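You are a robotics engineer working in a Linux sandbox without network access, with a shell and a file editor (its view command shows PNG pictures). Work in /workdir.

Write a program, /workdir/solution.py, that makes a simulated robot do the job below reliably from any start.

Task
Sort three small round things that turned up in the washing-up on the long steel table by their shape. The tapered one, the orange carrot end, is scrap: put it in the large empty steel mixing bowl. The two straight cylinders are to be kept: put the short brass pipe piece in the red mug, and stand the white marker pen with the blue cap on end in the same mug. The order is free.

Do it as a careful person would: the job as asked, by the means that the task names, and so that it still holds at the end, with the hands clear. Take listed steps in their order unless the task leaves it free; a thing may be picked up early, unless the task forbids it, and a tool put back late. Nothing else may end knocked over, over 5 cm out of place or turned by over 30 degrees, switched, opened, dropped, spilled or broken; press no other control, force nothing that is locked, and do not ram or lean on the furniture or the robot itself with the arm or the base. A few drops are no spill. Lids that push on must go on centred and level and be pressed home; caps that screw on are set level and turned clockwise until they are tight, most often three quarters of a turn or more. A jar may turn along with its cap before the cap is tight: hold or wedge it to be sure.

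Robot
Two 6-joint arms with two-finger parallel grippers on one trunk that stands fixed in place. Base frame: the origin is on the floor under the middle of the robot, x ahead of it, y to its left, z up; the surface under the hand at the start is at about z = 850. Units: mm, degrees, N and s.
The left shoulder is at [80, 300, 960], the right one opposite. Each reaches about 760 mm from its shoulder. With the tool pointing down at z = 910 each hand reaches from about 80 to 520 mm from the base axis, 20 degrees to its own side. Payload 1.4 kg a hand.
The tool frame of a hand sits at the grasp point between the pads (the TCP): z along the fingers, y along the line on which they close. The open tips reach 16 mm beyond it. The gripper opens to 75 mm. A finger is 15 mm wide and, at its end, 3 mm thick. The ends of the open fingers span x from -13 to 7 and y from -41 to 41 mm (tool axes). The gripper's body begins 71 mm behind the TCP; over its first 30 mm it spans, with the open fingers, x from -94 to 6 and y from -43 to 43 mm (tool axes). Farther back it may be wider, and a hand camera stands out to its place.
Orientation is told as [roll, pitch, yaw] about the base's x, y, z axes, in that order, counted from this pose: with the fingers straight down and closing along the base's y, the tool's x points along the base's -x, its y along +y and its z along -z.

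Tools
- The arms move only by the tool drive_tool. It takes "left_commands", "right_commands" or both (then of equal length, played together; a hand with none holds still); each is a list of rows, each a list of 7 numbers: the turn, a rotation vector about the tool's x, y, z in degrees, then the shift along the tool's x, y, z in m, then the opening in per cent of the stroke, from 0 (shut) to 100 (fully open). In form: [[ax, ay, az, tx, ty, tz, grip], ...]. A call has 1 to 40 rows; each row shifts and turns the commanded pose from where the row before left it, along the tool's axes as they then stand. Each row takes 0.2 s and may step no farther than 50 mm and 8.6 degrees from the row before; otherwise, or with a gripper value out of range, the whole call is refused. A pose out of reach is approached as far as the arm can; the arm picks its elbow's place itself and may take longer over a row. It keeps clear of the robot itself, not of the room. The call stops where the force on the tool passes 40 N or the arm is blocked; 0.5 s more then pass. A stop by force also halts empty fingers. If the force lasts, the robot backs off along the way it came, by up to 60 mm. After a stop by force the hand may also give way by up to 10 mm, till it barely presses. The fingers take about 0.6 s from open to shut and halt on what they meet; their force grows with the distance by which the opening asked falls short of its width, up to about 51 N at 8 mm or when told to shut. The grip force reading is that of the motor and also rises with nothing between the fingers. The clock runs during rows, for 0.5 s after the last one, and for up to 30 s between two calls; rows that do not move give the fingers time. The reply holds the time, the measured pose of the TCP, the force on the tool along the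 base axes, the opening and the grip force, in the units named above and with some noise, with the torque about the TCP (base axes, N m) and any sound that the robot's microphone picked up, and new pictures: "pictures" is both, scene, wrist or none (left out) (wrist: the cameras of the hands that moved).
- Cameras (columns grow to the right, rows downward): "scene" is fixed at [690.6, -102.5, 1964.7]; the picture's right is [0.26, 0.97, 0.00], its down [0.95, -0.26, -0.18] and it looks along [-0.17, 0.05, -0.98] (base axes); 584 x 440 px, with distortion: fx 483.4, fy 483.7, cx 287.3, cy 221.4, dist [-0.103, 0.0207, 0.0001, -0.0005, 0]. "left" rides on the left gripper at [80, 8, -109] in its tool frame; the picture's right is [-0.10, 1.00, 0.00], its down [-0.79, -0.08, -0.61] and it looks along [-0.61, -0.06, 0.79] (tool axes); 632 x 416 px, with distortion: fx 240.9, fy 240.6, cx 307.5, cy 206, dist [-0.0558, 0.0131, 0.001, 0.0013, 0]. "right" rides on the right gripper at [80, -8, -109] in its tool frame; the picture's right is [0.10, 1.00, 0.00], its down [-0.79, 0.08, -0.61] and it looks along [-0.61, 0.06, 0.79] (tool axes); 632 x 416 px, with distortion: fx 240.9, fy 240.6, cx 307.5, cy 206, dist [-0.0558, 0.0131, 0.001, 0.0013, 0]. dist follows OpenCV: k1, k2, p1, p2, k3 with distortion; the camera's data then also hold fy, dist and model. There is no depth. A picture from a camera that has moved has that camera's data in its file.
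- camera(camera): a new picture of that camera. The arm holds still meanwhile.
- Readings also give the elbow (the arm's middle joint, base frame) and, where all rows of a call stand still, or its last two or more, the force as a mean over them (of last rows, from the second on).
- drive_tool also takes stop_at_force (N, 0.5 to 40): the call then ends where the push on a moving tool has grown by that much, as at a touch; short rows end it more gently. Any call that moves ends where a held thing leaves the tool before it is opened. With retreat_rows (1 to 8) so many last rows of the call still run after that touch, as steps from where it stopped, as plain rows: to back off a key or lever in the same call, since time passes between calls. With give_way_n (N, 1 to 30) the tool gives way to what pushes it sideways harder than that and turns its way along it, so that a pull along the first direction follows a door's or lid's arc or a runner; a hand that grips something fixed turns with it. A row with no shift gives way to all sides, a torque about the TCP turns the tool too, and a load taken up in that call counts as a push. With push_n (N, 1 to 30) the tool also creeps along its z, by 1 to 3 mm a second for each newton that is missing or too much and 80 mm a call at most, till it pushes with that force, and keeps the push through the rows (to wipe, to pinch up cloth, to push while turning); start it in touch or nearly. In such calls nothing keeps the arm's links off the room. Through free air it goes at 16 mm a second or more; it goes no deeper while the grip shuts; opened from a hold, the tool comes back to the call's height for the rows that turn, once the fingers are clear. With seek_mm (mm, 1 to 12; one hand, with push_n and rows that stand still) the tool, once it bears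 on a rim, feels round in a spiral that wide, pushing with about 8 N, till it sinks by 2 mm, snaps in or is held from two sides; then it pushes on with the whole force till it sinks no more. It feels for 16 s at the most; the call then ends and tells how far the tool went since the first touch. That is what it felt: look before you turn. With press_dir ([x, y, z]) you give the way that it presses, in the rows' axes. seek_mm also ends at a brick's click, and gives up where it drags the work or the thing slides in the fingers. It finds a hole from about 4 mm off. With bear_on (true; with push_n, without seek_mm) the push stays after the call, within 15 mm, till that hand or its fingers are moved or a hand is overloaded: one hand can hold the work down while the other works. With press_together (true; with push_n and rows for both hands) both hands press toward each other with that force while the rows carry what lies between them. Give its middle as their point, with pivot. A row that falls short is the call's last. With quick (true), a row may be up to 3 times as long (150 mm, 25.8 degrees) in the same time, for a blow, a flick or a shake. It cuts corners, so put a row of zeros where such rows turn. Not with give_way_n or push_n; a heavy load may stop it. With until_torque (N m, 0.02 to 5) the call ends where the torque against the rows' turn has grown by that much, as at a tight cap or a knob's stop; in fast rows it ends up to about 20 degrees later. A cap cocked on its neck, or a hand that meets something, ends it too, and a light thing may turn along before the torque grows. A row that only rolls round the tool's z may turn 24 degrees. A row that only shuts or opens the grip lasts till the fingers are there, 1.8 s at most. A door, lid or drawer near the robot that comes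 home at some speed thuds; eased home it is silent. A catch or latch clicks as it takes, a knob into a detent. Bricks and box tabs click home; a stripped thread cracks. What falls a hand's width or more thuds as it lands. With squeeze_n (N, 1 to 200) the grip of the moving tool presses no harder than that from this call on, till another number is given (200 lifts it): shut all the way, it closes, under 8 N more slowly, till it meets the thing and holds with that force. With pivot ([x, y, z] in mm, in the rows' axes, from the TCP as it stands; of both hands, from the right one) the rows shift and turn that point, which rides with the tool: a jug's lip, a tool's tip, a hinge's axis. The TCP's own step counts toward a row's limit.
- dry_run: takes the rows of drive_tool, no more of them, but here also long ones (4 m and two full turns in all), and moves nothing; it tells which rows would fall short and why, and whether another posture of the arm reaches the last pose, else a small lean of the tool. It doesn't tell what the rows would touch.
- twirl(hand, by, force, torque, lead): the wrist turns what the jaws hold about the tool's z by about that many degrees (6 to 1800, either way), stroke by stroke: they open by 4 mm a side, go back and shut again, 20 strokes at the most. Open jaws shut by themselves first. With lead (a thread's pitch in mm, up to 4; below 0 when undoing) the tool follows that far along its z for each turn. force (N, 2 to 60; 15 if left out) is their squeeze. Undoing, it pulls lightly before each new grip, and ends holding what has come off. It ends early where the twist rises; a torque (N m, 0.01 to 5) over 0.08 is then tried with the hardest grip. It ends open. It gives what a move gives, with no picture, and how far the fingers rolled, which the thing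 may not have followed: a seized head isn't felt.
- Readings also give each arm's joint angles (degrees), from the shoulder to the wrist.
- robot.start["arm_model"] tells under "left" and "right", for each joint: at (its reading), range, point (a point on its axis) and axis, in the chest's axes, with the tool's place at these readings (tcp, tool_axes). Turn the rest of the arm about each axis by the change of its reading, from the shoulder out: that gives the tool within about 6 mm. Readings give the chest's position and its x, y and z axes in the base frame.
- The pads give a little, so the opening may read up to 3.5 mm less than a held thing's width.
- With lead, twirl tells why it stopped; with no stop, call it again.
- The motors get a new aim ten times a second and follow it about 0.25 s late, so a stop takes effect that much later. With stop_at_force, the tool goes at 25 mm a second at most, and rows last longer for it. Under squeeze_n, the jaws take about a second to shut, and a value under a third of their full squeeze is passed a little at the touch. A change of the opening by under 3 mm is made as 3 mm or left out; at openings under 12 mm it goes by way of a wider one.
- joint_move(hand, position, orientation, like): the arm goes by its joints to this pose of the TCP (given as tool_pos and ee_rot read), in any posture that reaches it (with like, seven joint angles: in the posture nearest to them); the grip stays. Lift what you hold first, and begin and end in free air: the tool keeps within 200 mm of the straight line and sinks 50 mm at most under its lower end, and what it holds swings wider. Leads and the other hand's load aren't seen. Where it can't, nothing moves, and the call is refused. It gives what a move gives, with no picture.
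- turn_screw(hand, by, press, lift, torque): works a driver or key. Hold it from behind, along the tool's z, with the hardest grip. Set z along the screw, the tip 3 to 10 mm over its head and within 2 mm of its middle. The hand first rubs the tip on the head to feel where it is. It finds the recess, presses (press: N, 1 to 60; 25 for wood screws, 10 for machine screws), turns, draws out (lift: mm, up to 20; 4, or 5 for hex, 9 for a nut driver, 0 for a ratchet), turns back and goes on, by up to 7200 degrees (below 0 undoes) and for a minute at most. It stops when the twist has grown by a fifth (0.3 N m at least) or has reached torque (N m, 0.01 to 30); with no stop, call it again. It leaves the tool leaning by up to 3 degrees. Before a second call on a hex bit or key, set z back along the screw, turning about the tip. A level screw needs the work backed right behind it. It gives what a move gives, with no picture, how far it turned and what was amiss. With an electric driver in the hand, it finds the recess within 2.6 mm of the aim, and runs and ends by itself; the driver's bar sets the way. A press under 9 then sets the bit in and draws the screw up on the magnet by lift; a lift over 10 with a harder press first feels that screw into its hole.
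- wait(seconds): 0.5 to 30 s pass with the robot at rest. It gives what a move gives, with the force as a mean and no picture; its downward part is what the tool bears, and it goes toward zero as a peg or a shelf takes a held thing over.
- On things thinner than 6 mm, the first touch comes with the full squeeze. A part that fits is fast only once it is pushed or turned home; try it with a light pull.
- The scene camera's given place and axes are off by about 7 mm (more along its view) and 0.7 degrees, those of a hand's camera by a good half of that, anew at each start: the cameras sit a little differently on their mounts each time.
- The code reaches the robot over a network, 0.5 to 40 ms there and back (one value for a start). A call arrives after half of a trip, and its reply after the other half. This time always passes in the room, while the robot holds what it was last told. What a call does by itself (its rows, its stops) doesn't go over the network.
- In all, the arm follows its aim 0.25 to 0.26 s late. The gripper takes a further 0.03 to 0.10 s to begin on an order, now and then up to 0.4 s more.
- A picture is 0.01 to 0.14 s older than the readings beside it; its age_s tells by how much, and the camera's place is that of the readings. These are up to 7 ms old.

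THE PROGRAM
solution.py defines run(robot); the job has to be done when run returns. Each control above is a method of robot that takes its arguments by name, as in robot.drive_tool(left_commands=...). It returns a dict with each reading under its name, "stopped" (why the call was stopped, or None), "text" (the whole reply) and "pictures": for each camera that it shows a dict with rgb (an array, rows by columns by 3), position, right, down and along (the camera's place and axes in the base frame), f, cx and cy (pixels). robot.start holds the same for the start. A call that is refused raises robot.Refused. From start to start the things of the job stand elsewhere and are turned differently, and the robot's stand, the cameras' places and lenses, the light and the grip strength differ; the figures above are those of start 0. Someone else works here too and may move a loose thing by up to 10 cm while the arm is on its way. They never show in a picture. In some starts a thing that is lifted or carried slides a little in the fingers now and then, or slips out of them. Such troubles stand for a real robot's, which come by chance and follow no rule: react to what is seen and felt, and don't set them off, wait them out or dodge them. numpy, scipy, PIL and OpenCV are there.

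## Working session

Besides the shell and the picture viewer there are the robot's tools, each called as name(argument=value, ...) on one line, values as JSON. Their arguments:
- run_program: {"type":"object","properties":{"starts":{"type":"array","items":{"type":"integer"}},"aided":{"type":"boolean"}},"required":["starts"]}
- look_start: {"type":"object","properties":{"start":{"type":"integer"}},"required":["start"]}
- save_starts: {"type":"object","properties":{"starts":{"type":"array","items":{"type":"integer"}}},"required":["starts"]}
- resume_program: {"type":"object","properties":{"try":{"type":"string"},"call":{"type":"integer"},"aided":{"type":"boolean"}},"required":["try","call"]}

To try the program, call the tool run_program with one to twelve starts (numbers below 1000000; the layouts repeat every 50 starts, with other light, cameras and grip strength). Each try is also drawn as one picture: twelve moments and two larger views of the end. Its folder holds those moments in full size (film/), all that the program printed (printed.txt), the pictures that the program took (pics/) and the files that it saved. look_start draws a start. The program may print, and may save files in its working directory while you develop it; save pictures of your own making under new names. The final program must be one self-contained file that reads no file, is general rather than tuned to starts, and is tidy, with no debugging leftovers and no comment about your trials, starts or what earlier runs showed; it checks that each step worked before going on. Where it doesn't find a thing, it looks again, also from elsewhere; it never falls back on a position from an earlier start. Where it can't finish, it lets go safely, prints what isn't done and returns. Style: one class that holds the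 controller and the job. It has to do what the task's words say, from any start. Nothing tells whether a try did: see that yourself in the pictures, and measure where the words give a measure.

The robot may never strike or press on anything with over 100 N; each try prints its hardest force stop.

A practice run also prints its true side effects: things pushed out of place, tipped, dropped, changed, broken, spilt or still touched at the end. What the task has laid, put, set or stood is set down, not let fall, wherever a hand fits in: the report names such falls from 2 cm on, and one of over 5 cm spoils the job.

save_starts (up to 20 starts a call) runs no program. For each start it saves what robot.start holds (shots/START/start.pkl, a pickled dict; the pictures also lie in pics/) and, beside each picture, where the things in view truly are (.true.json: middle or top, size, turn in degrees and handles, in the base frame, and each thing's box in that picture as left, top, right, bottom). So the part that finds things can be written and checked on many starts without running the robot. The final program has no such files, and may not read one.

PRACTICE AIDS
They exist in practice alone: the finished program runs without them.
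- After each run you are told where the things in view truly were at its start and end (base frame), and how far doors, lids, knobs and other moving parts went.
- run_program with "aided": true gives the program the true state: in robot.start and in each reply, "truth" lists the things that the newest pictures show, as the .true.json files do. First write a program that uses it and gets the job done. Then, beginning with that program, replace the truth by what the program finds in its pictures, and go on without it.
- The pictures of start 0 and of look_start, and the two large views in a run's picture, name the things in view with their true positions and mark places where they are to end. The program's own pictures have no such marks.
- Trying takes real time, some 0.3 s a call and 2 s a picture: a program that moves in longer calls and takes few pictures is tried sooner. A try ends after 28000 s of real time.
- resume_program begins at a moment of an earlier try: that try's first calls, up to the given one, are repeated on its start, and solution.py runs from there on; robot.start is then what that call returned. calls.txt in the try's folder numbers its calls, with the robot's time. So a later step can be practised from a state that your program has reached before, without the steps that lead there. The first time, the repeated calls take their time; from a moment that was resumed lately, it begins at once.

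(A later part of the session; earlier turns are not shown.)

```bash
cd /workdir/dev && sed -n 1,330p p3.py
```

```text
    # ------------------------------------------------------------ planning

    def obstacles(self):
        """Distance functions of the room and of what stands in it."""
        def surroundings(points):
            x, y = points[..., 0] - self.front, points[..., 1]
            return np.minimum(FREE_DEPTH - 8.0 - x, np.maximum(20.0 - x, np.minimum(550.0 - y, y - self.bowl[1] + 160)))

        def cylinder(centre, axis, half_length, radius):
            return lambda points: cylinder_gap(points, centre, axis, half_length, radius)

        gaps = {"table": lambda points: points[..., 2] - TABLE, "surroundings": surroundings,
                "bowl": partial(wall_gap, middle=self.bowl, profile=BOWL_WALL)}
        gaps.update({name: cylinder(*self.pose(name), HALF_LENGTH[name], RADIUS[name]) for name in self.pitch})
        if "mug" in self.pitch:
            middle = self.pose("mug")[0]
            gaps["mug"] = partial(wall_gap, middle=middle, profile=MUG_WALL)
            gaps["handle"] = cylinder(middle + 57.0 * heading(self.handle) + 3.0 * UP, UP, 33.0, 17.0)
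            if "pen" in self.in_mug:
                offset, axis = self.in_mug["pen"]
                gaps["pen"] = cylinder(middle + offset, axis, HALF_LENGTH["pen"] + 6, RADIUS["pen"] + 6)
        return gaps

    def clearance(self, hand, joints, model, load, skip=(), close=()):
        """The least gap round a hand and its load at each row of joint readings.

        Gaps to obstacles that the fingers have to come close to count threefold. The load may then all but touch.
        """
        points, radii = self.body(hand, joints, np.vstack([load, model]))
        least = np.full(joints.shape[:-1], np.inf)
        for key, distance in self.obstacles().items():
            if key not in skip:
                gaps = distance(points) - radii
                own, loaded = gaps[..., len(load):], gaps[..., :len(load)].min(-1, initial=np.inf)
                if key in close:
                    own = own * np.where(radii[len(load):] > 0, 1.0, 3.0)
                if close:
                    loaded = np.inf if key == "table" else SAFE + 2 * loaded
                least = np.minimum(least, np.minimum(own.min(-1), loaded))
        return least

    def rate(self, joints, clearance):
        """How good poses are, from their clearance and from how near the joints come to their limits."""
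        margins = joint_margins(joints)
        score = np.minimum(clearance, ROOMY) - 0.4 * np.maximum(14.0 - margins, 0.0).sum(-1)
        return np.where((margins.min(-1) > 0) & (clearance >= SAFE - min(self.setbacks, 4)), score, -np.inf)

    def choose(self, hand, positions, axes, costs, approaches, **shapes):
        """The best of these tool poses together with its straight way in, or None if none will do."""
        joints = self.joints_for(hand, positions, axes)
        costs = costs + min(self.setbacks, 4) * self.random.normal(size=len(positions))
        bounds, scores = self.rate(joints, ROOMY) - costs, np.full(len(joints), -np.inf)
        order = np.argsort(-bounds)[:np.isfinite(bounds).sum()]
        for batch in np.array_split(order, len(order) // 100 + 1):
            if len(batch) and bounds[batch[0]] > scores.max():
                scores[batch] = self.rate(joints[batch], self.clearance(hand, joints[batch], **shapes)) - costs[batch]
        order = np.argsort(-scores)[:min(np.isfinite(scores).sum(), 8)]
        if not len(order):
            return None
        ways, scores = approaches(axes[order]), scores[order, None]
        line = positions[order, None, None] + ways[:, :, None] * np.linspace(0.2, 1.0, 5)[:, None]
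        joints = self.joints_for(hand, line, np.broadcast_to(axes[order, None, None], line.shape + (3,)))
        along = self.rate(joints, self.clearance(hand, joints, **shapes)) - costs[order, None, None]
        total = (np.minimum(along.min(-1), scores) + scores) / 2 - 0.3 * np.arange(len(ways[0]))
        first, second = np.unravel_index(np.argmax(total), total.shape)
        if np.isfinite(total[first, second]):
            return {"score": total[first, second], "hand": hand, "position": positions[order[first]],
                    "axes": axes[order[first]], "way": ways[first, second]}
        return None

    def plan_set_down(self, hand, name, centre, axis, goal):
        """Where to let go of a thing held like this: in the mug, in the bowl, or at a place on the table."""
        spot = goal if isinstance(goal, tuple) else None
        axis = axis * np.sign(axis @ centre + 1e-9)
        load = load_model(name, centre, axis)
        model = hand_model(2 * LYING_HEIGHT[name] + (0.0 if name == "pipe" else 10.0))
        if spot:
            middle, floor, tilts = np.array(spot[:2]), TABLE, np.arange(-36.0, 71.0, 2.0)
        elif goal == "bowl":
            middle, floor, tilts = self.bowl, BOWL_FLOOR, np.arange(-36.0, 71.0, 6.0)
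        else:
            middle, floor, tilts = self.pose("mug")[0][:2], MUG_FLOOR, np.arange(-24.0, 91.0, 4.0)
        options = []
        for tilt in tilts:
            axes = tool_axes(0.0, tilt)
            lean = np.degrees(np.arccos(min(abs(axes[2] @ axis), 1.0)))
            lift = (floor - (load[:, :3] @ axes[2]).min()) * UP - axes @ centre * [1, 1, 0]
            if spot and abs(lean - (0.0 if spot[3] else 90.0)) < (4.0 if spot[3] else 6.0):
                options.append((tilt, lift, abs(lean - (0.0 if spot[3] else 90.0))))
            elif goal == "bowl":
                options += [(tilt, lift + offset, 0.15 * min(lean, 90 - lean) + 0.05 * np.linalg.norm(offset))
                            for offset in grid([-50, 0, 50], [0], [0])]
            elif goal == "mug" and name == "pen" and lean <= 21 and axes[2] @ centre < -25:
                options += [(tilt, lift + (offset - HALF_LENGTH[name] * axes @ axis) * [1, 1, 0], 0.15 * lean)
                            for offset in 19.0 * heading(np.arange(0.0, 360.0, 45.0))]
            elif goal == "mug" and name == "pipe" and tilt % 8 == 0:
                shape = np.vstack([load, model])
                ahead, _, fall = deepest_in_mug(np.column_stack([shape[:, :3] @ axes.T, shape[:, 3]]), axes @ centre)
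                lift[2] = MUG_FLOOR - (shape[:, :3] @ axes[2]).min()
                fall += lift[2] + (load[:, :3] @ axes[2]).min() - MUG_FLOOR
                if fall < 46:
                    options.append((tilt, lift + [ahead, 0.0, fall], 0.6 * fall + 0.3 * min(lean, 30.0)))
        if not options:
            return None
        azimuths = AZIMUTHS if not spot or spot[3] else spot[2] + grid([0, 180], [-8, 0, 8]).sum(1)
        index, azimuths = grid(np.arange(len(options)), azimuths).T
        tilts, offsets, costs = (np.array(column)[index.astype(int)] for column in zip(*options))
        positions = np.r_[middle, 0.0] + (turn(azimuths[:, None] * UP) @ offsets[..., None])[..., 0]
        axes = tool_axes(azimuths, tilts)
        if goal == "mug" and "pipe" in self.in_mug:
            pipe = middle + self.in_mug["pipe"][0][:2]
            for share in (1.0, 0.6):
                near = positions + axes @ (centre + share * HALF_LENGTH[name] * axis)
                costs = costs + 0.6 * np.maximum(32.0 - np.linalg.norm(near[:, :2] - pipe, axis=1), 0.0)

        def approaches(axes):
            if name == "pen" and goal == "mug":
                return -105.0 * (axes @ axis)[:, None]
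            return 70.0 * unit(UP - np.array([0.0, 0.4, 1.0])[:, None] * axes[:, None, :, 2])

        plan = self.choose(hand, positions, axes, costs, approaches, model=model, load=load, skip=(name,),
                           close=("table", "mug") if goal == "mug" else ("table",))
        return plan and dict(plan, anchor="mug" if goal == "mug" else None)

    def plan_grasp(self, hand, name, goal, pose=None, worth=None):
        """The best grasp of a thing with which it can also be set down at the goal."""
        middle, axis = pose or self.pose(name)
        upright = abs(axis[2]) > 0.5
        worth = worth or self.worth(hand, name, goal)
        if upright:
            shifts = [HALF_LENGTH[name] - 4.5] if name == "pipe" else [3.0, 9.0]
            styles = [(grid(AZIMUTHS, [0], [0]), 22.0, 0.0), (grid(AZIMUTHS, [0], np.arange(-24, 25, 8)), 13.0, 5.0)]
        else:
            shifts = {"pen": [44.0, -44.0] if goal == "mug" else [0.0, -25.0, -50.0], "pipe": [0.0, 13.0, -13.0],
                      "carrot": [0.0]}[name]
            styles = [(grid(bearing(axis) + np.array([0, 180]), skews, [0]), room, 0.0)
                      for skews, room in (([-10, 0, 10], 20.0), ([-40, -30, -20, 20, 30, 40], 44.0))]

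        def approaches(axes):
            return 65.0 * unit(np.array([0.5, 1.0, 0.0, 9.0])[:, None] * UP - axes[:, None, :, 2])

        plans = []
        for tilt, shift in grid(np.arange(-36.0, 67.0, 6.0), shifts):
            centre, held_axis = make_hold(name, upright, tilt, shift)
            for angles, room, cost in styles:
                azimuth, skew, roll = angles.T
                ahead, opening = heading(azimuth + skew), min(2 * RADIUS[name] + room, STROKE)
                axes = turn(roll[:, None] * ahead) @ tool_axes(azimuth + skew, np.full(len(angles), tilt))
                along = UP if upright else np.sign(ahead @ axis)[:, None] * axis
                positions = middle + shift * along - axes @ (centre + shift * held_axis)
                costs = cost + 0.2 * abs(skew) + 0.25 * abs(roll) + 0.08 * abs(tilt - 20) + 0.3 * shift * (name == "carrot")
                plan = self.choose(hand, positions, axes, costs, approaches, model=hand_model(opening),
                                   load=load_model(name, centre, held_axis), skip=(name,), close=("table",))
                if plan:
                    plans.append(dict(plan, anchor=name, goal=goal, opening=opening, hold=(centre, held_axis),
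                                      score=plan["score"] + worth(upright, tilt, shift)))
        return max((plan for plan in plans if np.isfinite(plan["score"])), key=lambda plan: plan["score"], default=None)

    def worth(self, hand, name, goal):
        """A function that tells how well the thing can be set down at the goal from a given kind of hold."""
        @cache
        def score(upright, tilt, shift):
            plan = self.plan_set_down(hand, name, *make_hold(name, upright, tilt, shift), goal)
            return plan["score"] if plan else -np.inf
        return score

    def free_spots(self, hand, name, upright):
        """Places (x, y, yaw, pitch) on the table with room for a thing, the handiest for this hand first."""
        spots = grid(self.front + np.array([35.0, 55.0, 80.0, 110.0]), np.arange(-150.0, 451.0, 25.0),
                     [0.0] if upright else np.arange(-90.0, 90.0, 22.5), [90.0 if upright else 0.0])
        shape = load_model(name, np.zeros(3), UP if upright else heading(0.0))[:, :3]
        centres = np.column_stack([spots[:, :2], np.full(len(spots), TABLE - shape[:, 2].min())])
        points = centres[:, None] + shape @ np.swapaxes(turn(spots[:, 2:3] * UP), 1, 2)
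        room = np.min([gap(points).min(1) for key, gap in self.obstacles().items() if key not in (name, "table")], 0)
        inland = points[..., 0].min(1) - self.front
        costs = (np.linalg.norm(centres - arm_base(hand), axis=1) - 2.0 * np.minimum(room, 70.0)
                 - 2.0 * np.minimum(inland, 25.0) + 10 * min(self.setbacks, 4) * self.random.normal(size=len(spots)))
        outside = np.linalg.norm(spots[:, :2] - self.bowl, axis=1) > BOWL_WALL[-1, 0]
        return [tuple(spots[i]) for i in np.argsort(costs) if room[i] > 15 and inland[i] > -5 and outside[i]]

    def plan_direct(self, name):
        plans = [self.plan_grasp(hand, name, GOALS[name]) for hand in HANDS]
        return max(filter(None, plans), key=lambda plan: plan["score"], default=None)

    def plan_relay(self, name):
        """A grasp for moving a thing to a place on the table from where it can be taken to its goal."""
        goal, upright = GOALS[name], bool(self.pitch[name])
        target = np.r_[self.bowl, TABLE] if goal == "bowl" else self.pose("mug")[0]
        plans = []
        for last in sorted(HANDS, key=lambda hand: np.linalg.norm(target - arm_base(hand))):
            worth = self.worth(last, name, goal)
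            for spot in self.free_spots(last, name, upright)[:40]:
                if np.linalg.norm(spot[:2] - self.pose(name)[0][:2]) < 25:
                    continue
                onward = self.plan_grasp(last, name, goal, self.pose(name, spot[:3]), worth)
                for hand in HANDS if onward else ():
                    plan = self.plan_grasp(hand, name, spot)
                    if plan:
                        plans.append(dict(plan, score=plan["score"] + onward["score"]))
                if len(plans) >= 4:
                    break
            if plans:
                break
        return max(plans, key=lambda plan: plan["score"], default=None)

    def plan_route(self, hand, goal):
        """Joint readings along a way to the goal's that keeps clear and carries a load low over the table."""
        start, model, load = self.joints(hand), hand_model(self.opening(hand)), self.load(hand)
        ends = np.array([start, goal])
        positions, axes = self.true_pose(hand, ends)
        count = 70
        shares = np.column_stack([self.random.uniform(0.0, 0.45, count), self.random.uniform(0.55, 1.0, count)])
        vias = start + shares[..., None] * (goal - start)
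        places, turned = self.true_pose(hand, vias)
        size = np.linspace(0.0, 1.0, count)[:, None, None]
        places = places + size * self.random.uniform([-90, -60, -10], [30, 60, 190], (count, 2, 3))
        turned = turned @ turn((size * self.random.uniform(-10, 50, (count, 2, 1)) * [0, -1, 0]).reshape(-1, 3)
                               ).reshape(count, 2, 3, 3)
        vias = np.clip(self.joints_for(hand, places, turned), JOINT_LOW, JOINT_HIGH)
        routes = [np.vstack([start, pair, goal]) for pair in vias]
        lines = [resample(route, 1.0) for route in routes]
        lengths = np.array([len(line) for line in lines])
        steps = int(np.clip(np.median(lengths) / 3, 8, 45))
        samples = np.array([line[np.linspace(0, len(line) - 1, steps).astype(int)] for line in lines])
        places = self.true_pose(hand, samples)[0]
        from_ends = np.linalg.norm(places[:, :, None] - positions, axis=-1)
        wanted = np.minimum((self.clearance(hand, ends, model, load) - 2 + 0.3 * from_ends).min(-1), TRAVEL_CLEARANCE)
        clearance = self.clearance(hand, samples, model, load)
        lack = np.maximum(wanted - clearance, 0.0).max(1)
        costs = 15 * lack + lengths + 0.2 * np.linalg.norm(np.diff(places, axis=1), axis=-1).sum(1)
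        if len(load):
            costs += np.maximum(self.front + 30 - places[..., 0], 0.0).mean(1) + 0.3 * places[..., 2].max(1)
        best = np.argmin(costs)
        if (clearance[best] < np.minimum(wanted[best], SAFE)).any():
            raise RuntimeError("no clear way for the " + hand + " arm")
        return np.vstack([resample(routes[best][i:i + 2], 2.0)[1:] for i in range(3)])

    def load(self, hand):
        if self.held and self.held["hand"] == hand:
            return load_model(self.held["name"], self.held["centre"], self.held["axis"])
        return np.zeros((0, 4))

    # ------------------------------------------------------------ moving

    def drive(self, hand, rows, **options):
        try:
            self.reading = self.robot.drive_tool(**{hand + "_commands": rows}, **options)
        except self.robot.Refused as refusal:
            self.command[hand] = self.read_pose(hand)
            raise RuntimeError(f"a move was refused: {refusal}") from None
        if self.reading["stopped"]:
            self.command[hand] = self.read_pose(hand)
            raise RuntimeError(f"a move was stopped: {self.reading['stopped']}")

    def set_opening(self, hand, opening, **options):
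        self.grip[hand] = float(np.clip(100 * opening / STROKE, 0, 100))
        self.drive(hand, [[0.0] * 6 + [self.grip[hand]]] * 3, **options)

    def follow(self, hand, path):
        """Drive through these joint readings, leading each joint by what its friction holds it back."""
        here, rising, lag, each = self.joints(hand), self.rising[hand], self.lag[hand], np.arange(6)
        start, (position, axes), rows = here, self.command[hand], []
        for joints in path:
            moving = np.abs(joints - here) > 0.04
            rising[moving], here = (joints > here)[moving], np.where(moving, joints, here)
            aim, aim_axes = forward(hand, joints + lag[rising, each])
            rotation = axes.T @ turn_between(axes, aim_axes)
            parts = int(max(np.linalg.norm(aim - position) / 30, np.linalg.norm(rotation) / 6)) + 1
            rows += [[*(rotation / parts).tolist(),
                      *((axes @ turn(rotation * part / parts)).T @ (aim - position) / parts / 1000).tolist(),
                      self.grip[hand]] for part in range(parts)]
            position, axes = aim, aim_axes
        rows.append([0.0] * 6 + [self.grip[hand]])
        self.command[hand] = position, axes
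        for first in range(0, len(rows), 40):
            self.drive(hand, rows[first:first + 40])
        lag[rising, each] += np.where(np.abs(here - start) > 0.04, 0.7 * (path[-1] - self.joints(hand)), 0.0)
        middle = np.outer([-1, 1], FRICTION_LAG)
        self.lag[hand] = np.clip(lag, middle - 2 * FRICTION_LAG, middle + 2 * FRICTION_LAG)

    def glide(self, hand, position, axes, tolerance=None):
        """Move the tool straight to a pose in short stages; with a tolerance, correct it until it is there."""
        start, start_axes = self.true_pose(hand)
        rotation = turn_between(start_axes, axes)
        stages = int(max(np.linalg.norm(position - start) / 22, np.linalg.norm(rotation) / 10)) + 1
        for stage in range(1, stages + (6 if tolerance else 1)):
            share = min(stage / stages, 1.0)
            aim = start + share * (position - start)
            joints = np.clip(self.joints_for(hand, aim, turn(share * rotation) @ start_axes),
                             JOINT_LOW - [3, 3, 8, 3, 3, 3], JOINT_HIGH + 3)
            self.follow(hand, np.linspace(self.joints(hand), joints, 4)[1:])
            miss = np.linalg.norm(self.true_pose(hand)[0] - aim)
            if tolerance and miss > 13:
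                raise RuntimeError("the " + hand + " hand is held up")
            if tolerance and share == 1 and miss < tolerance:
                return
        if tolerance and miss > tolerance + 4:
            raise RuntimeError("the " + hand + " hand does not get to its place")

    def travel(self, hand, joints):
        self.withdraw(hand)
        if np.abs(joints - self.joints(hand)).max() > 2:
            self.follow(hand, self.plan_route(hand, np.clip(joints, JOINT_LOW - 3, JOINT_HIGH + 3)))

    def withdraw(self, hand):
        if hand in self.way_out:
            self.glide(hand, *self.way_out.pop(hand))

    def park(self, hand):
        """Take the arm aside. A joint move there also sets the commanded pose to a known one."""
        joints = PARKED * [SIDE[hand], 1, 1, 1, 1, 1]
        if np.abs(joints - self.joints(hand)).max() > 3:
            self.travel(hand, joints)
            position, axes = forward(hand, joints)
            angles = Rotation.from_matrix(axes @ TOOL_DOWN).as_euler("xyz", degrees=True)
            self.reading = self.robot.joint_move(hand=hand, position=position.tolist(), orientation=angles.tolist())
            self.command[hand] = position, axes

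    # ------------------------------------------------------------ the job

    def survey(self):
        """Park the arms and look over the table."""
        for hand in HANDS:
            self.park(hand)
        self.scene = self.picture("scene")
        self.find_landmarks()
        self.forget(self.look("scene", [name for name in SHAPES if name not in self.in_mug], self.scene)[1])
        if "mug" in self.pitch:
            self.find_handle()
```

```bash
cd /workdir/dev && sed -n '331,$p' p3.py; cat debug.py build.sh
```

```text
    def forget(self, names):
        for name in names:
            self.pitch.pop(name, None)

    def look_closer(self, hand, names):
        """Look at the table with a hand's camera from high above."""
        known = [self.pose(name)[0] for name in names if name in self.pitch]
        target = np.mean(known, 0) if len(known) == len(names) else np.array(
            [self.front + 90, self.random.uniform(-50, 350) if hand == "left" else -30.0, TABLE])
        back, height, tilt, aside = grid(np.arange(110, 271, 40), [1030, 1060], [15, 25, 35], [-20, 0, 20]).T
        azimuth = bearing(target - arm_base(hand)) + aside
        positions = target * [1, 1, 0] - back[:, None] * heading(azimuth) + height[:, None] * UP
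        joints = self.joints_for(hand, positions, tool_axes(azimuth, tilt))
        clearance = self.clearance(hand, joints, hand_model(STROKE), self.load(hand)) - TRAVEL_CLEARANCE
        costs = 0.03 * (back + height) + 0.1 * (tilt + abs(aside)) + 2 * self.setbacks * self.random.normal(size=len(back))
        self.set_opening(hand, STROKE)
        self.travel(hand, joints[np.argmax(self.rate(joints, clearance) - costs)])
        self.look(hand, names)

    def is_done(self, name):
        if GOALS[name] == "mug":
            return name in self.in_mug
        return name in self.pitch and np.linalg.norm(self.pose(name)[0][:2] - self.bowl) < BOWL_WALL[3, 0]

    def snapshot(self):
        """Points that move when a thing on the table or in the hand moves."""
        poses = {name: self.pose(name) for name in self.pitch}
        if self.held:
            poses["held"] = (2 * self.held["centre"], 2 * self.held["axis"])
        return {name: centre + np.outer([-30, 30], axis) for name, (centre, axis) in poses.items()}

    def approach(self, plan):
        """Go in to a planned pose in stages, looking at each. False if the plan has to be made anew."""
        hand, anchor, axes, before = plan["hand"], plan["anchor"], plan["axes"], self.snapshot()
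        self.travel(hand, self.joints_for(hand, plan["position"] + plan["way"], axes))
        position = plan["position"]
        for share in (1.0, 0.4, 0.0):
            self.way_out[hand] = (position + plan["way"], axes)
            self.glide(hand, position + share * plan["way"], axes, 1.5 + 5 * share)
            seen, gone = self.look(hand, [anchor] if anchor else [])
            self.check_hold()
            if anchor and anchor not in seen:
                seen, gone = self.look("scene", [anchor])
            if anchor in gone or (anchor and anchor not in seen and not self.held):
                raise RuntimeError(f"the {anchor} is not where it was")
            now = self.snapshot()
            if any(np.abs(now[name] - before.get(name, np.inf)).max() > 7 for name in now):
                if "mug" in self.pitch and np.abs(now["mug"] - before["mug"]).max() > 20:
                    self.scene = self.picture("scene")
                    self.find_handle()
                return False
            if anchor:
                position = plan["position"] + (now[anchor] - before[anchor]).mean(0)
        self.glide(hand, position, axes, 1.5)
        return True

    def check_hold(self):
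        if self.held and self.opening(self.held["hand"]) < GRIP_WIDTH[self.held["name"]][0]:
            name, self.held = self.held["name"], None
            raise RuntimeError(f"the {name} is not in the fingers")

    def pick(self, plan):
        hand, name, goal = plan["hand"], plan["anchor"], plan["goal"]
        for _ in range(5):
            self.withdraw(hand)
            self.set_opening(hand, plan["opening"])
            if self.approach(plan):
                break
            plan = self.plan_grasp(hand, name, goal)
            if not plan:
                raise RuntimeError(f"the {name} can't be taken where it is now")
        else:
            raise RuntimeError(f"the {name} doesn't stay in one place")
        self.set_opening(hand, 0.0, squeeze_n=SQUEEZE[name])
        centre, axis = plan["hold"]
        self.held = {"hand": hand, "name": name, "goal": goal, "centre": centre,
                     "axis": axis * np.sign(self.pose(name)[1] @ plan["axes"] @ axis)}
        self.forget([name])
        if self.opening(hand) > GRIP_WIDTH[name][1]:
            self.held = None
            raise RuntimeError(f"the fingers did not close on the {name}")
        self.check_hold()
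        self.withdraw(hand)
        self.look(hand)
        self.check_hold()

    def put_down(self):
        """Set the held thing down at its goal or, failing that, on the table."""
        hand, name = self.held["hand"], self.held["name"]
        for _ in range(5):
            goals = [self.held["goal"]] + self.free_spots(hand, name, name != "pen")[:20]
            for goal in goals:
                plan = self.plan_set_down(hand, name, self.held["centre"], self.held["axis"], goal)
                if plan:
                    break
            else:
                raise RuntimeError(f"no place for the {name}")
            if self.approach(plan):
                break
        else:
            raise RuntimeError(f"the {name} doesn't get to its place")
        (centre, axis), (position, axes) = self.held_pose(), self.true_pose(hand)
        self.set_opening(hand, self.opening(hand) + (7.0 if name == "pipe" and goal == "mug" else 16.0))
        self.held = None
        if goal == "mug":
            self.in_mug[name] = (centre - self.pose("mug")[0], axis)
            if name == "pen":
                self.way_out[hand] = (position - 70.0 * axes[:, 2] + 10.0 * UP, axes)
        else:
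            self.place_anew(name, np.r_[centre[:2], bearing(axis)], 90 * np.round(axis[2]))
        self.withdraw(hand)
        self.look(hand)

    def next_plan(self):
        """A grasp for one of the things that are left. The pen goes in after the pipe piece."""
        names = [name for name in GOALS if name in self.pitch and not self.is_done(name)
                 and (GOALS[name] == "bowl" or "mug" in self.pitch)]
        for planner in (self.plan_direct, self.plan_relay):
            for name in names:
                plan = None if name == "pen" and "pipe" in names else planner(name)
                if plan:
                    return plan
        raise RuntimeError("no way found to take what is left")

    def recover(self):
        """After a setback: open an empty hand and back it out."""
        for hand in HANDS:
            if self.held and self.opening(self.held["hand"]) < GRIP_WIDTH[self.held["name"]][0]:
                self.held = None
            if not self.grip[hand] and not (self.held and self.held["hand"] == hand):
                self.set_opening(hand, 30.0)
            self.withdraw(hand)

    def get_ready(self):
        self.scene = make_view(self.reading["pictures"]["scene"])
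        self.find_landmarks()
        self.look("scene", SHAPES, self.scene)
        if "mug" in self.pitch:
            self.find_handle()
        for hand in HANDS:
            position, axes = self.true_pose(hand)
            self.glide(hand, position + [-20.0, 0.0, 130.0], turn([0.0, -25.0, 0.0]) @ axes)
        self.survey()
        for hand in HANDS:
            self.calibrate_mount(hand)
        for hand, names in (("right", ["carrot", "mug"]), ("left", ["pipe", "mug"])):
            self.look_closer(hand, names)
            self.park(hand)

    def work(self):
        self.get_ready()
        while self.setbacks < 12:
            try:
                self.recover()
                if not self.held:
                    self.survey()
                    if all(self.is_done(name) for name in GOALS):
                        return
                    self.pick(self.next_plan())
                self.put_down()
            except RuntimeError as setback:
                print("Setback:", setback)
                self.setbacks += 1


def run(robot):
    Sorter(robot).work()


# ==== debug wrapper
import pickle, time, traceback, builtins
_out = []
def print(*a): _out.append(' '.join(map(str, a)))
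np.set_printoptions(precision=1, suppress=True, linewidth=200)
_T = {}; _log = []
def _truth():
    o = {}
    for n, k in (('carrot end', 'carrot'), ('brass nipple', 'pipe'), ('mug', 'mug'), ('marker pen', 'pen')):
        if n in _T:
            t = _T[n]; c = np.array(t['centre'], float)
            o[k] = c - 17 * heading(float(t['yaw'])) if k == 'mug' else c
    return o
class _Rb:
    def __init__(s, r): s.r = r; s.start = r.start; s.Refused = r.Refused; s.n = 0; s.note('start', {}, r.start)
    def note(s, name, k, r):
        _log.append((name, k, r))
        if r.get('pictures'): _T.clear()
        for t in r.get('truth') or []: _T[t['name']] = t
    def __getattr__(s, name):
        def f(**k):
            r = getattr(s.r, name)(**k); s.n += 1; s.note(name, k, r); return r
        return f
def _wrap(name, after):
    old = getattr(Sorter, name)
    def f(self, *a, **k):
        t = time.process_time(); n0 = self.robot.n
        if name == 'look':
            pre = pickle.dumps({key: v for key, v in self.__dict__.items() if key not in ('robot', 'scene', 'reading')})
        r = old(self, *a, **k)
        if name == 'look': _log.append(('look', dict(pre=pre, eye=a[0], wanted=list(a[1]) if len(a) > 1 else []), {}))
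        after(self, r, a, k, time.process_time() - t, self.robot.n - n0); return r
    setattr(Sorter, name, f)
def _look(S, r, a, k, dt, n):
    T = _truth(); s = f"[{S.robot.n}] t={S.reading['time']:.0f} look {a[0]} gone={sorted(r[1])}"
    for m in sorted(r[0]): s += f" {m}{'' if S.pitch[m] or m=='pen' else '(LYING)'}" + (f"{(S.pose(m)[0]-T[m])[:2]}" if m in T else f"@{S.pose(m)[0][:2]}")
    if S.held:
        m = S.held['name']; s += f" | held c={S.held['centre']} ax={100*S.held['axis']} sup={S.held.get('support',0):.2f} op={S.opening(S.held['hand'])}" + (f" err={S.held_pose()[0]-T[m]} true={T[m]}" if m in T else '')
    print(s + f" ({dt:.1f}s)")
def _desc(S, p):
    if not p: return 'None'
    z = p['axes'][:, 2]; y = p['axes'][:, 1]
    return f"{p['hand']} {p['anchor']}->{np.array(p['goal']) if 'goal' in p else ''} sc={p['score']:.1f} p={p['position']} az={bearing(y)-90:.0f} tilt={np.degrees(np.arctan2(z@heading(bearing(y)-90),-z[2])):.0f} way={p['way']} q={S.joints_for(p['hand'],p['position'],p['axes']).round()} op={p.get('opening')}"
_wrap('look', _look)
_wrap('next_plan', lambda S, r, a, k, dt, n: print(f"[{S.robot.n}] PLAN ({dt:.1f}s)"))
_wrap('glide', lambda S, r, a, k, dt, n: len(a) > 3 and print(f"    glide n={n} miss={S.true_pose(a[0])[0]-a[1]} rot={turn_between(a[2],S.true_pose(a[0])[1])} F={S.reading[a[0]+'_ft_force']}"))
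_wrap('plan_route', lambda S, r, a, k, dt, n: print(f"    route {a[0]} n={len(r)} clear={S.clearance(a[0], r, hand_model(S.opening(a[0])), S.load(a[0]))[::max(1,len(r)//10)].round()} ({dt:.1f}s)"))
_wrap('calibrate_mount', lambda S, r, a, k, dt, n: print('mount', a[0], S.mount[a[0]]['position'] - CAMERA_IN_TOOL[a[0]]))
_wrap('set_opening', lambda S, r, a, k, dt, n: print(f"[{S.robot.n}] opening {a[0]} {a[1]:.0f} -> {S.opening(a[0])} f={S.reading[a[0]+'_gripper_force']}"))
_old_approach = Sorter.approach
def _approach(S, plan):
    print(f"[{S.robot.n}] APPROACH", _desc(S, plan)); r = _old_approach(S, plan); print('  ->', r); return r
Sorter.approach = _approach
_run = run
def run(robot):
    try: _run(_Rb(robot))
    except Exception:
        print(traceback.format_exc()); builtins.print('EXC', traceback.format_exc()[-300:])
    builtins.print([l for l in _out if l.startswith('Setback') or l.startswith('Not')])
    open('out.txt', 'w').write('\n'.join(_out) + '\n'); pickle.dump(_log, open('log.pkl', 'wb'))
#!/bin/bash
cd /workdir/dev; (cat p1.py; cat p2.py p3.py) > main.py
if [ "$1" = final ]; then cp main.py ../solution.py; else cat main.py debug.py > ../solution.py; fi
python3 -c "import ast;ast.parse(open('../solution.py').read())"; wc -l ../solution.py
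```

```bash
cd /workdir/dev; cat tsv.py; cat tplan.py; cat tdry.py; cat x1.py | tail -60
```

```text
import pickle,sys,numpy as np
exec(open('p1.py').read())
np.set_printoptions(precision=2,suppress=True,linewidth=200,floatmode='fixed',sign=' ')
L=[e for e in pickle.load(open(f'../runs/{sys.argv[1]}/log.pkl','rb')) if e[0]!='look']
def rp(r,h): return np.array(r[h+'_tool_pos']),Rotation.from_euler('xyz',r[h+'_ee_rot'],degrees=True).as_matrix()@TOOL_DOWN
cmd={h:rp(L[0][2],h) for h in HANDS}; q={h:inverse(h,*cmd[h]) for h in HANDS}
rng=[tuple(map(int,a.split('-'))) for a in sys.argv[2:]]
for i,(n,k,r) in enumerate(L):
    if n=='joint_move': h=k['hand']; cmd[h]=np.array(k['position']),Rotation.from_euler('xyz',k['orientation'],degrees=True).as_matrix()@TOOL_DOWN
    elif n=='drive_tool':
        h='left' if 'left_commands' in k else 'right'; p,R=cmd[h]
        for row in k[h+'_commands']: p=p+R@row[3:6]*1000; R=R@turn(row[:3])
        cmd[h]=p,R
    else: continue
    q1=inverse(h,*rp(r,h)); qc=inverse(h,*cmd[h])
    if any(a<=i<=b for a,b in rng): print(i,f"{r['time']:.1f}",h[0],len(k.get(h+'_commands',[])),'moved',q1-q[h],'lead',qc-q1,'z',r[h+'_tool_pos'][2],'F',np.array(r[h+'_ft_force']).round().astype(int))
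    q[h]=q1
import pickle,json,os,time,sys,numpy as np
exec(open('main.py').read())
from data import truthpos
np.set_printoptions(precision=0,suppress=True,linewidth=200)
class Rb: pass
def desc(S,p):
    if not p: return 'None'
    z = p['axes'][:, 2]; y = p['axes'][:, 1]
    return f"{p['hand'][0]} sc={p['score']:.0f} az={bearing(y)-90:.0f} t={np.degrees(np.arctan2(z@heading(bearing(y)-90),-z[2])):.0f}"+(f" R{np.degrees(np.arcsin(y[2])):.0f}" if abs(y[2])>.02 else '')
def setup(s):
    st=pickle.load(open(f'../shots/{s}/start.pkl','rb')); rb=Rb(); rb.start=st; S=Sorter(rb)
    T=truthpos({t['name']:t for c in ('scene','left') for t in json.load(open(f'../shots/{s}/pics/000_{c}.true.json'))['things']})
    S.bowl=T['bowl'][0][:2]; S.front=S.bowl[0]-108; S.handle=T['mug'][2]['yaw']
    for n in SHAPES: S.place_anew(n,np.r_[T[n][0][:2],T[n][2]['yaw']],0 if n=='pen' else 90)
    return S
def sim(S):
    line=''
    for _ in range(7):
        if all(S.is_done(n) for n in GOALS): break
        t0=time.time()
        try: p=S.next_plan()
        except RuntimeError: line+=' FAIL '+str([n for n in GOALS if not S.is_done(n)]); break
        n=p['anchor']; d=S.plan_set_down(p['hand'],n,*p['hold'],p['goal']); c=d['position']+d['axes']@p['hold'][0]; ax=d['axes']@p['hold'][1]
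        line+=f" | {n}{'' if isinstance(p['goal'],str) else '>'+str(np.array(p['goal'][:3]))} {desc(S,p)} / {desc(S,d)[2:]}"+(f" fall={c[2]-877:.0f}" if n=='pipe' else '')+f" {time.time()-t0:.0f}s"
        if p['goal']=='mug': S.in_mug[n]=(c-S.pose('mug')[0],ax); S.forget([n])
        else: S.place_anew(n,np.r_[c[:2],bearing(ax)],90*np.round(ax[2]))
    return line
if __name__=='__main__':
  for s in (list(map(int,sys.argv[1:])) or sorted(map(int,os.listdir('../shots')))):
    print(s,sim(setup(s)),flush=True)
# smoke test: fake robot that returns start pictures and ideal kinematics
import pickle,sys,numpy as np,copy
src=open('main.py').read()+open('debug.py').read()
exec(src)
st=pickle.load(open('../shots/4/start.pkl','rb'))
class Fake:
    class Refused(Exception): pass
    def __init__(s): s.start=st; s.r={k:v for k,v in st.items() if k!='pictures'}; s.r['stopped']=None
    def camera(s,camera): return {'pictures':{camera:st['pictures'][camera]}}
    def drive_tool(s,**k):
        for h in HANDS:
            for row in k.get(h+'_commands',[]):
                R=Rotation.from_euler('xyz',s.r[h+'_ee_rot'],degrees=True).as_matrix()@TOOL_DOWN
                s.r[h+'_tool_pos']=(np.array(s.r[h+'_tool_pos'])+R@row[3:6]*1000).tolist(); s.r[h+'_ee_rot']=Rotation.from_matrix(R@turn(row[:3])@TOOL_DOWN).as_euler('xyz',degrees=True).tolist(); s.r[h+'_opening']=row[6]*.75
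        return dict(s.r)
    def joint_move(s,hand,position,orientation): s.r[hand+'_tool_pos']=position; s.r[hand+'_ee_rot']=orientation; return dict(s.r)
run(Fake())

import pickle
def run(robot):
    S = Sorter(robot); S.scene = make_view(robot.start["pictures"]["scene"]); S.find_landmarks(); h = 'left'
    p, R = S.true_pose(h); S.glide(h, p + [-20, 0, 130.], turn([0, -25., 0]) @ R)
    out = []
    def jm(q):
        p, R = forward(h, q); S.reading = robot.joint_move(hand=h, position=p.tolist(), orientation=Rotation.from_matrix(R @ TOOL_DOWN).as_euler('xyz', degrees=True).tolist()); S.command[h] = p, R
    def go(q, n=1, hold=1):
        p, R = S.command[h]; a, A = forward(h, q); w = R.T @ turn_between(R, A)
        S.drive(h, [[*(w / n).tolist(), *((R @ turn(w * i / n)).T @ (a - p) / n / 1000).tolist(), 100.] for i in range(n)] + [[0.] * 6 + [100.]] * hold); S.command[h] = a, A
    for q0 in (np.array([-15., 42, 48, 40, 0, 0]), np.array([-10., 14, 92, 25, 0, 0])):
        for j in (1, 2, 3):
            jm(q0); q = q0.copy()
            for d in [1] * 10 + [-1] * 16 + [1] * 8:
                q[j] += 0.25 * d; go(q); out.append((j, q0, q.copy(), S.joints(h)))
    pickle.dump(out, open('st.pkl', 'wb'))
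```

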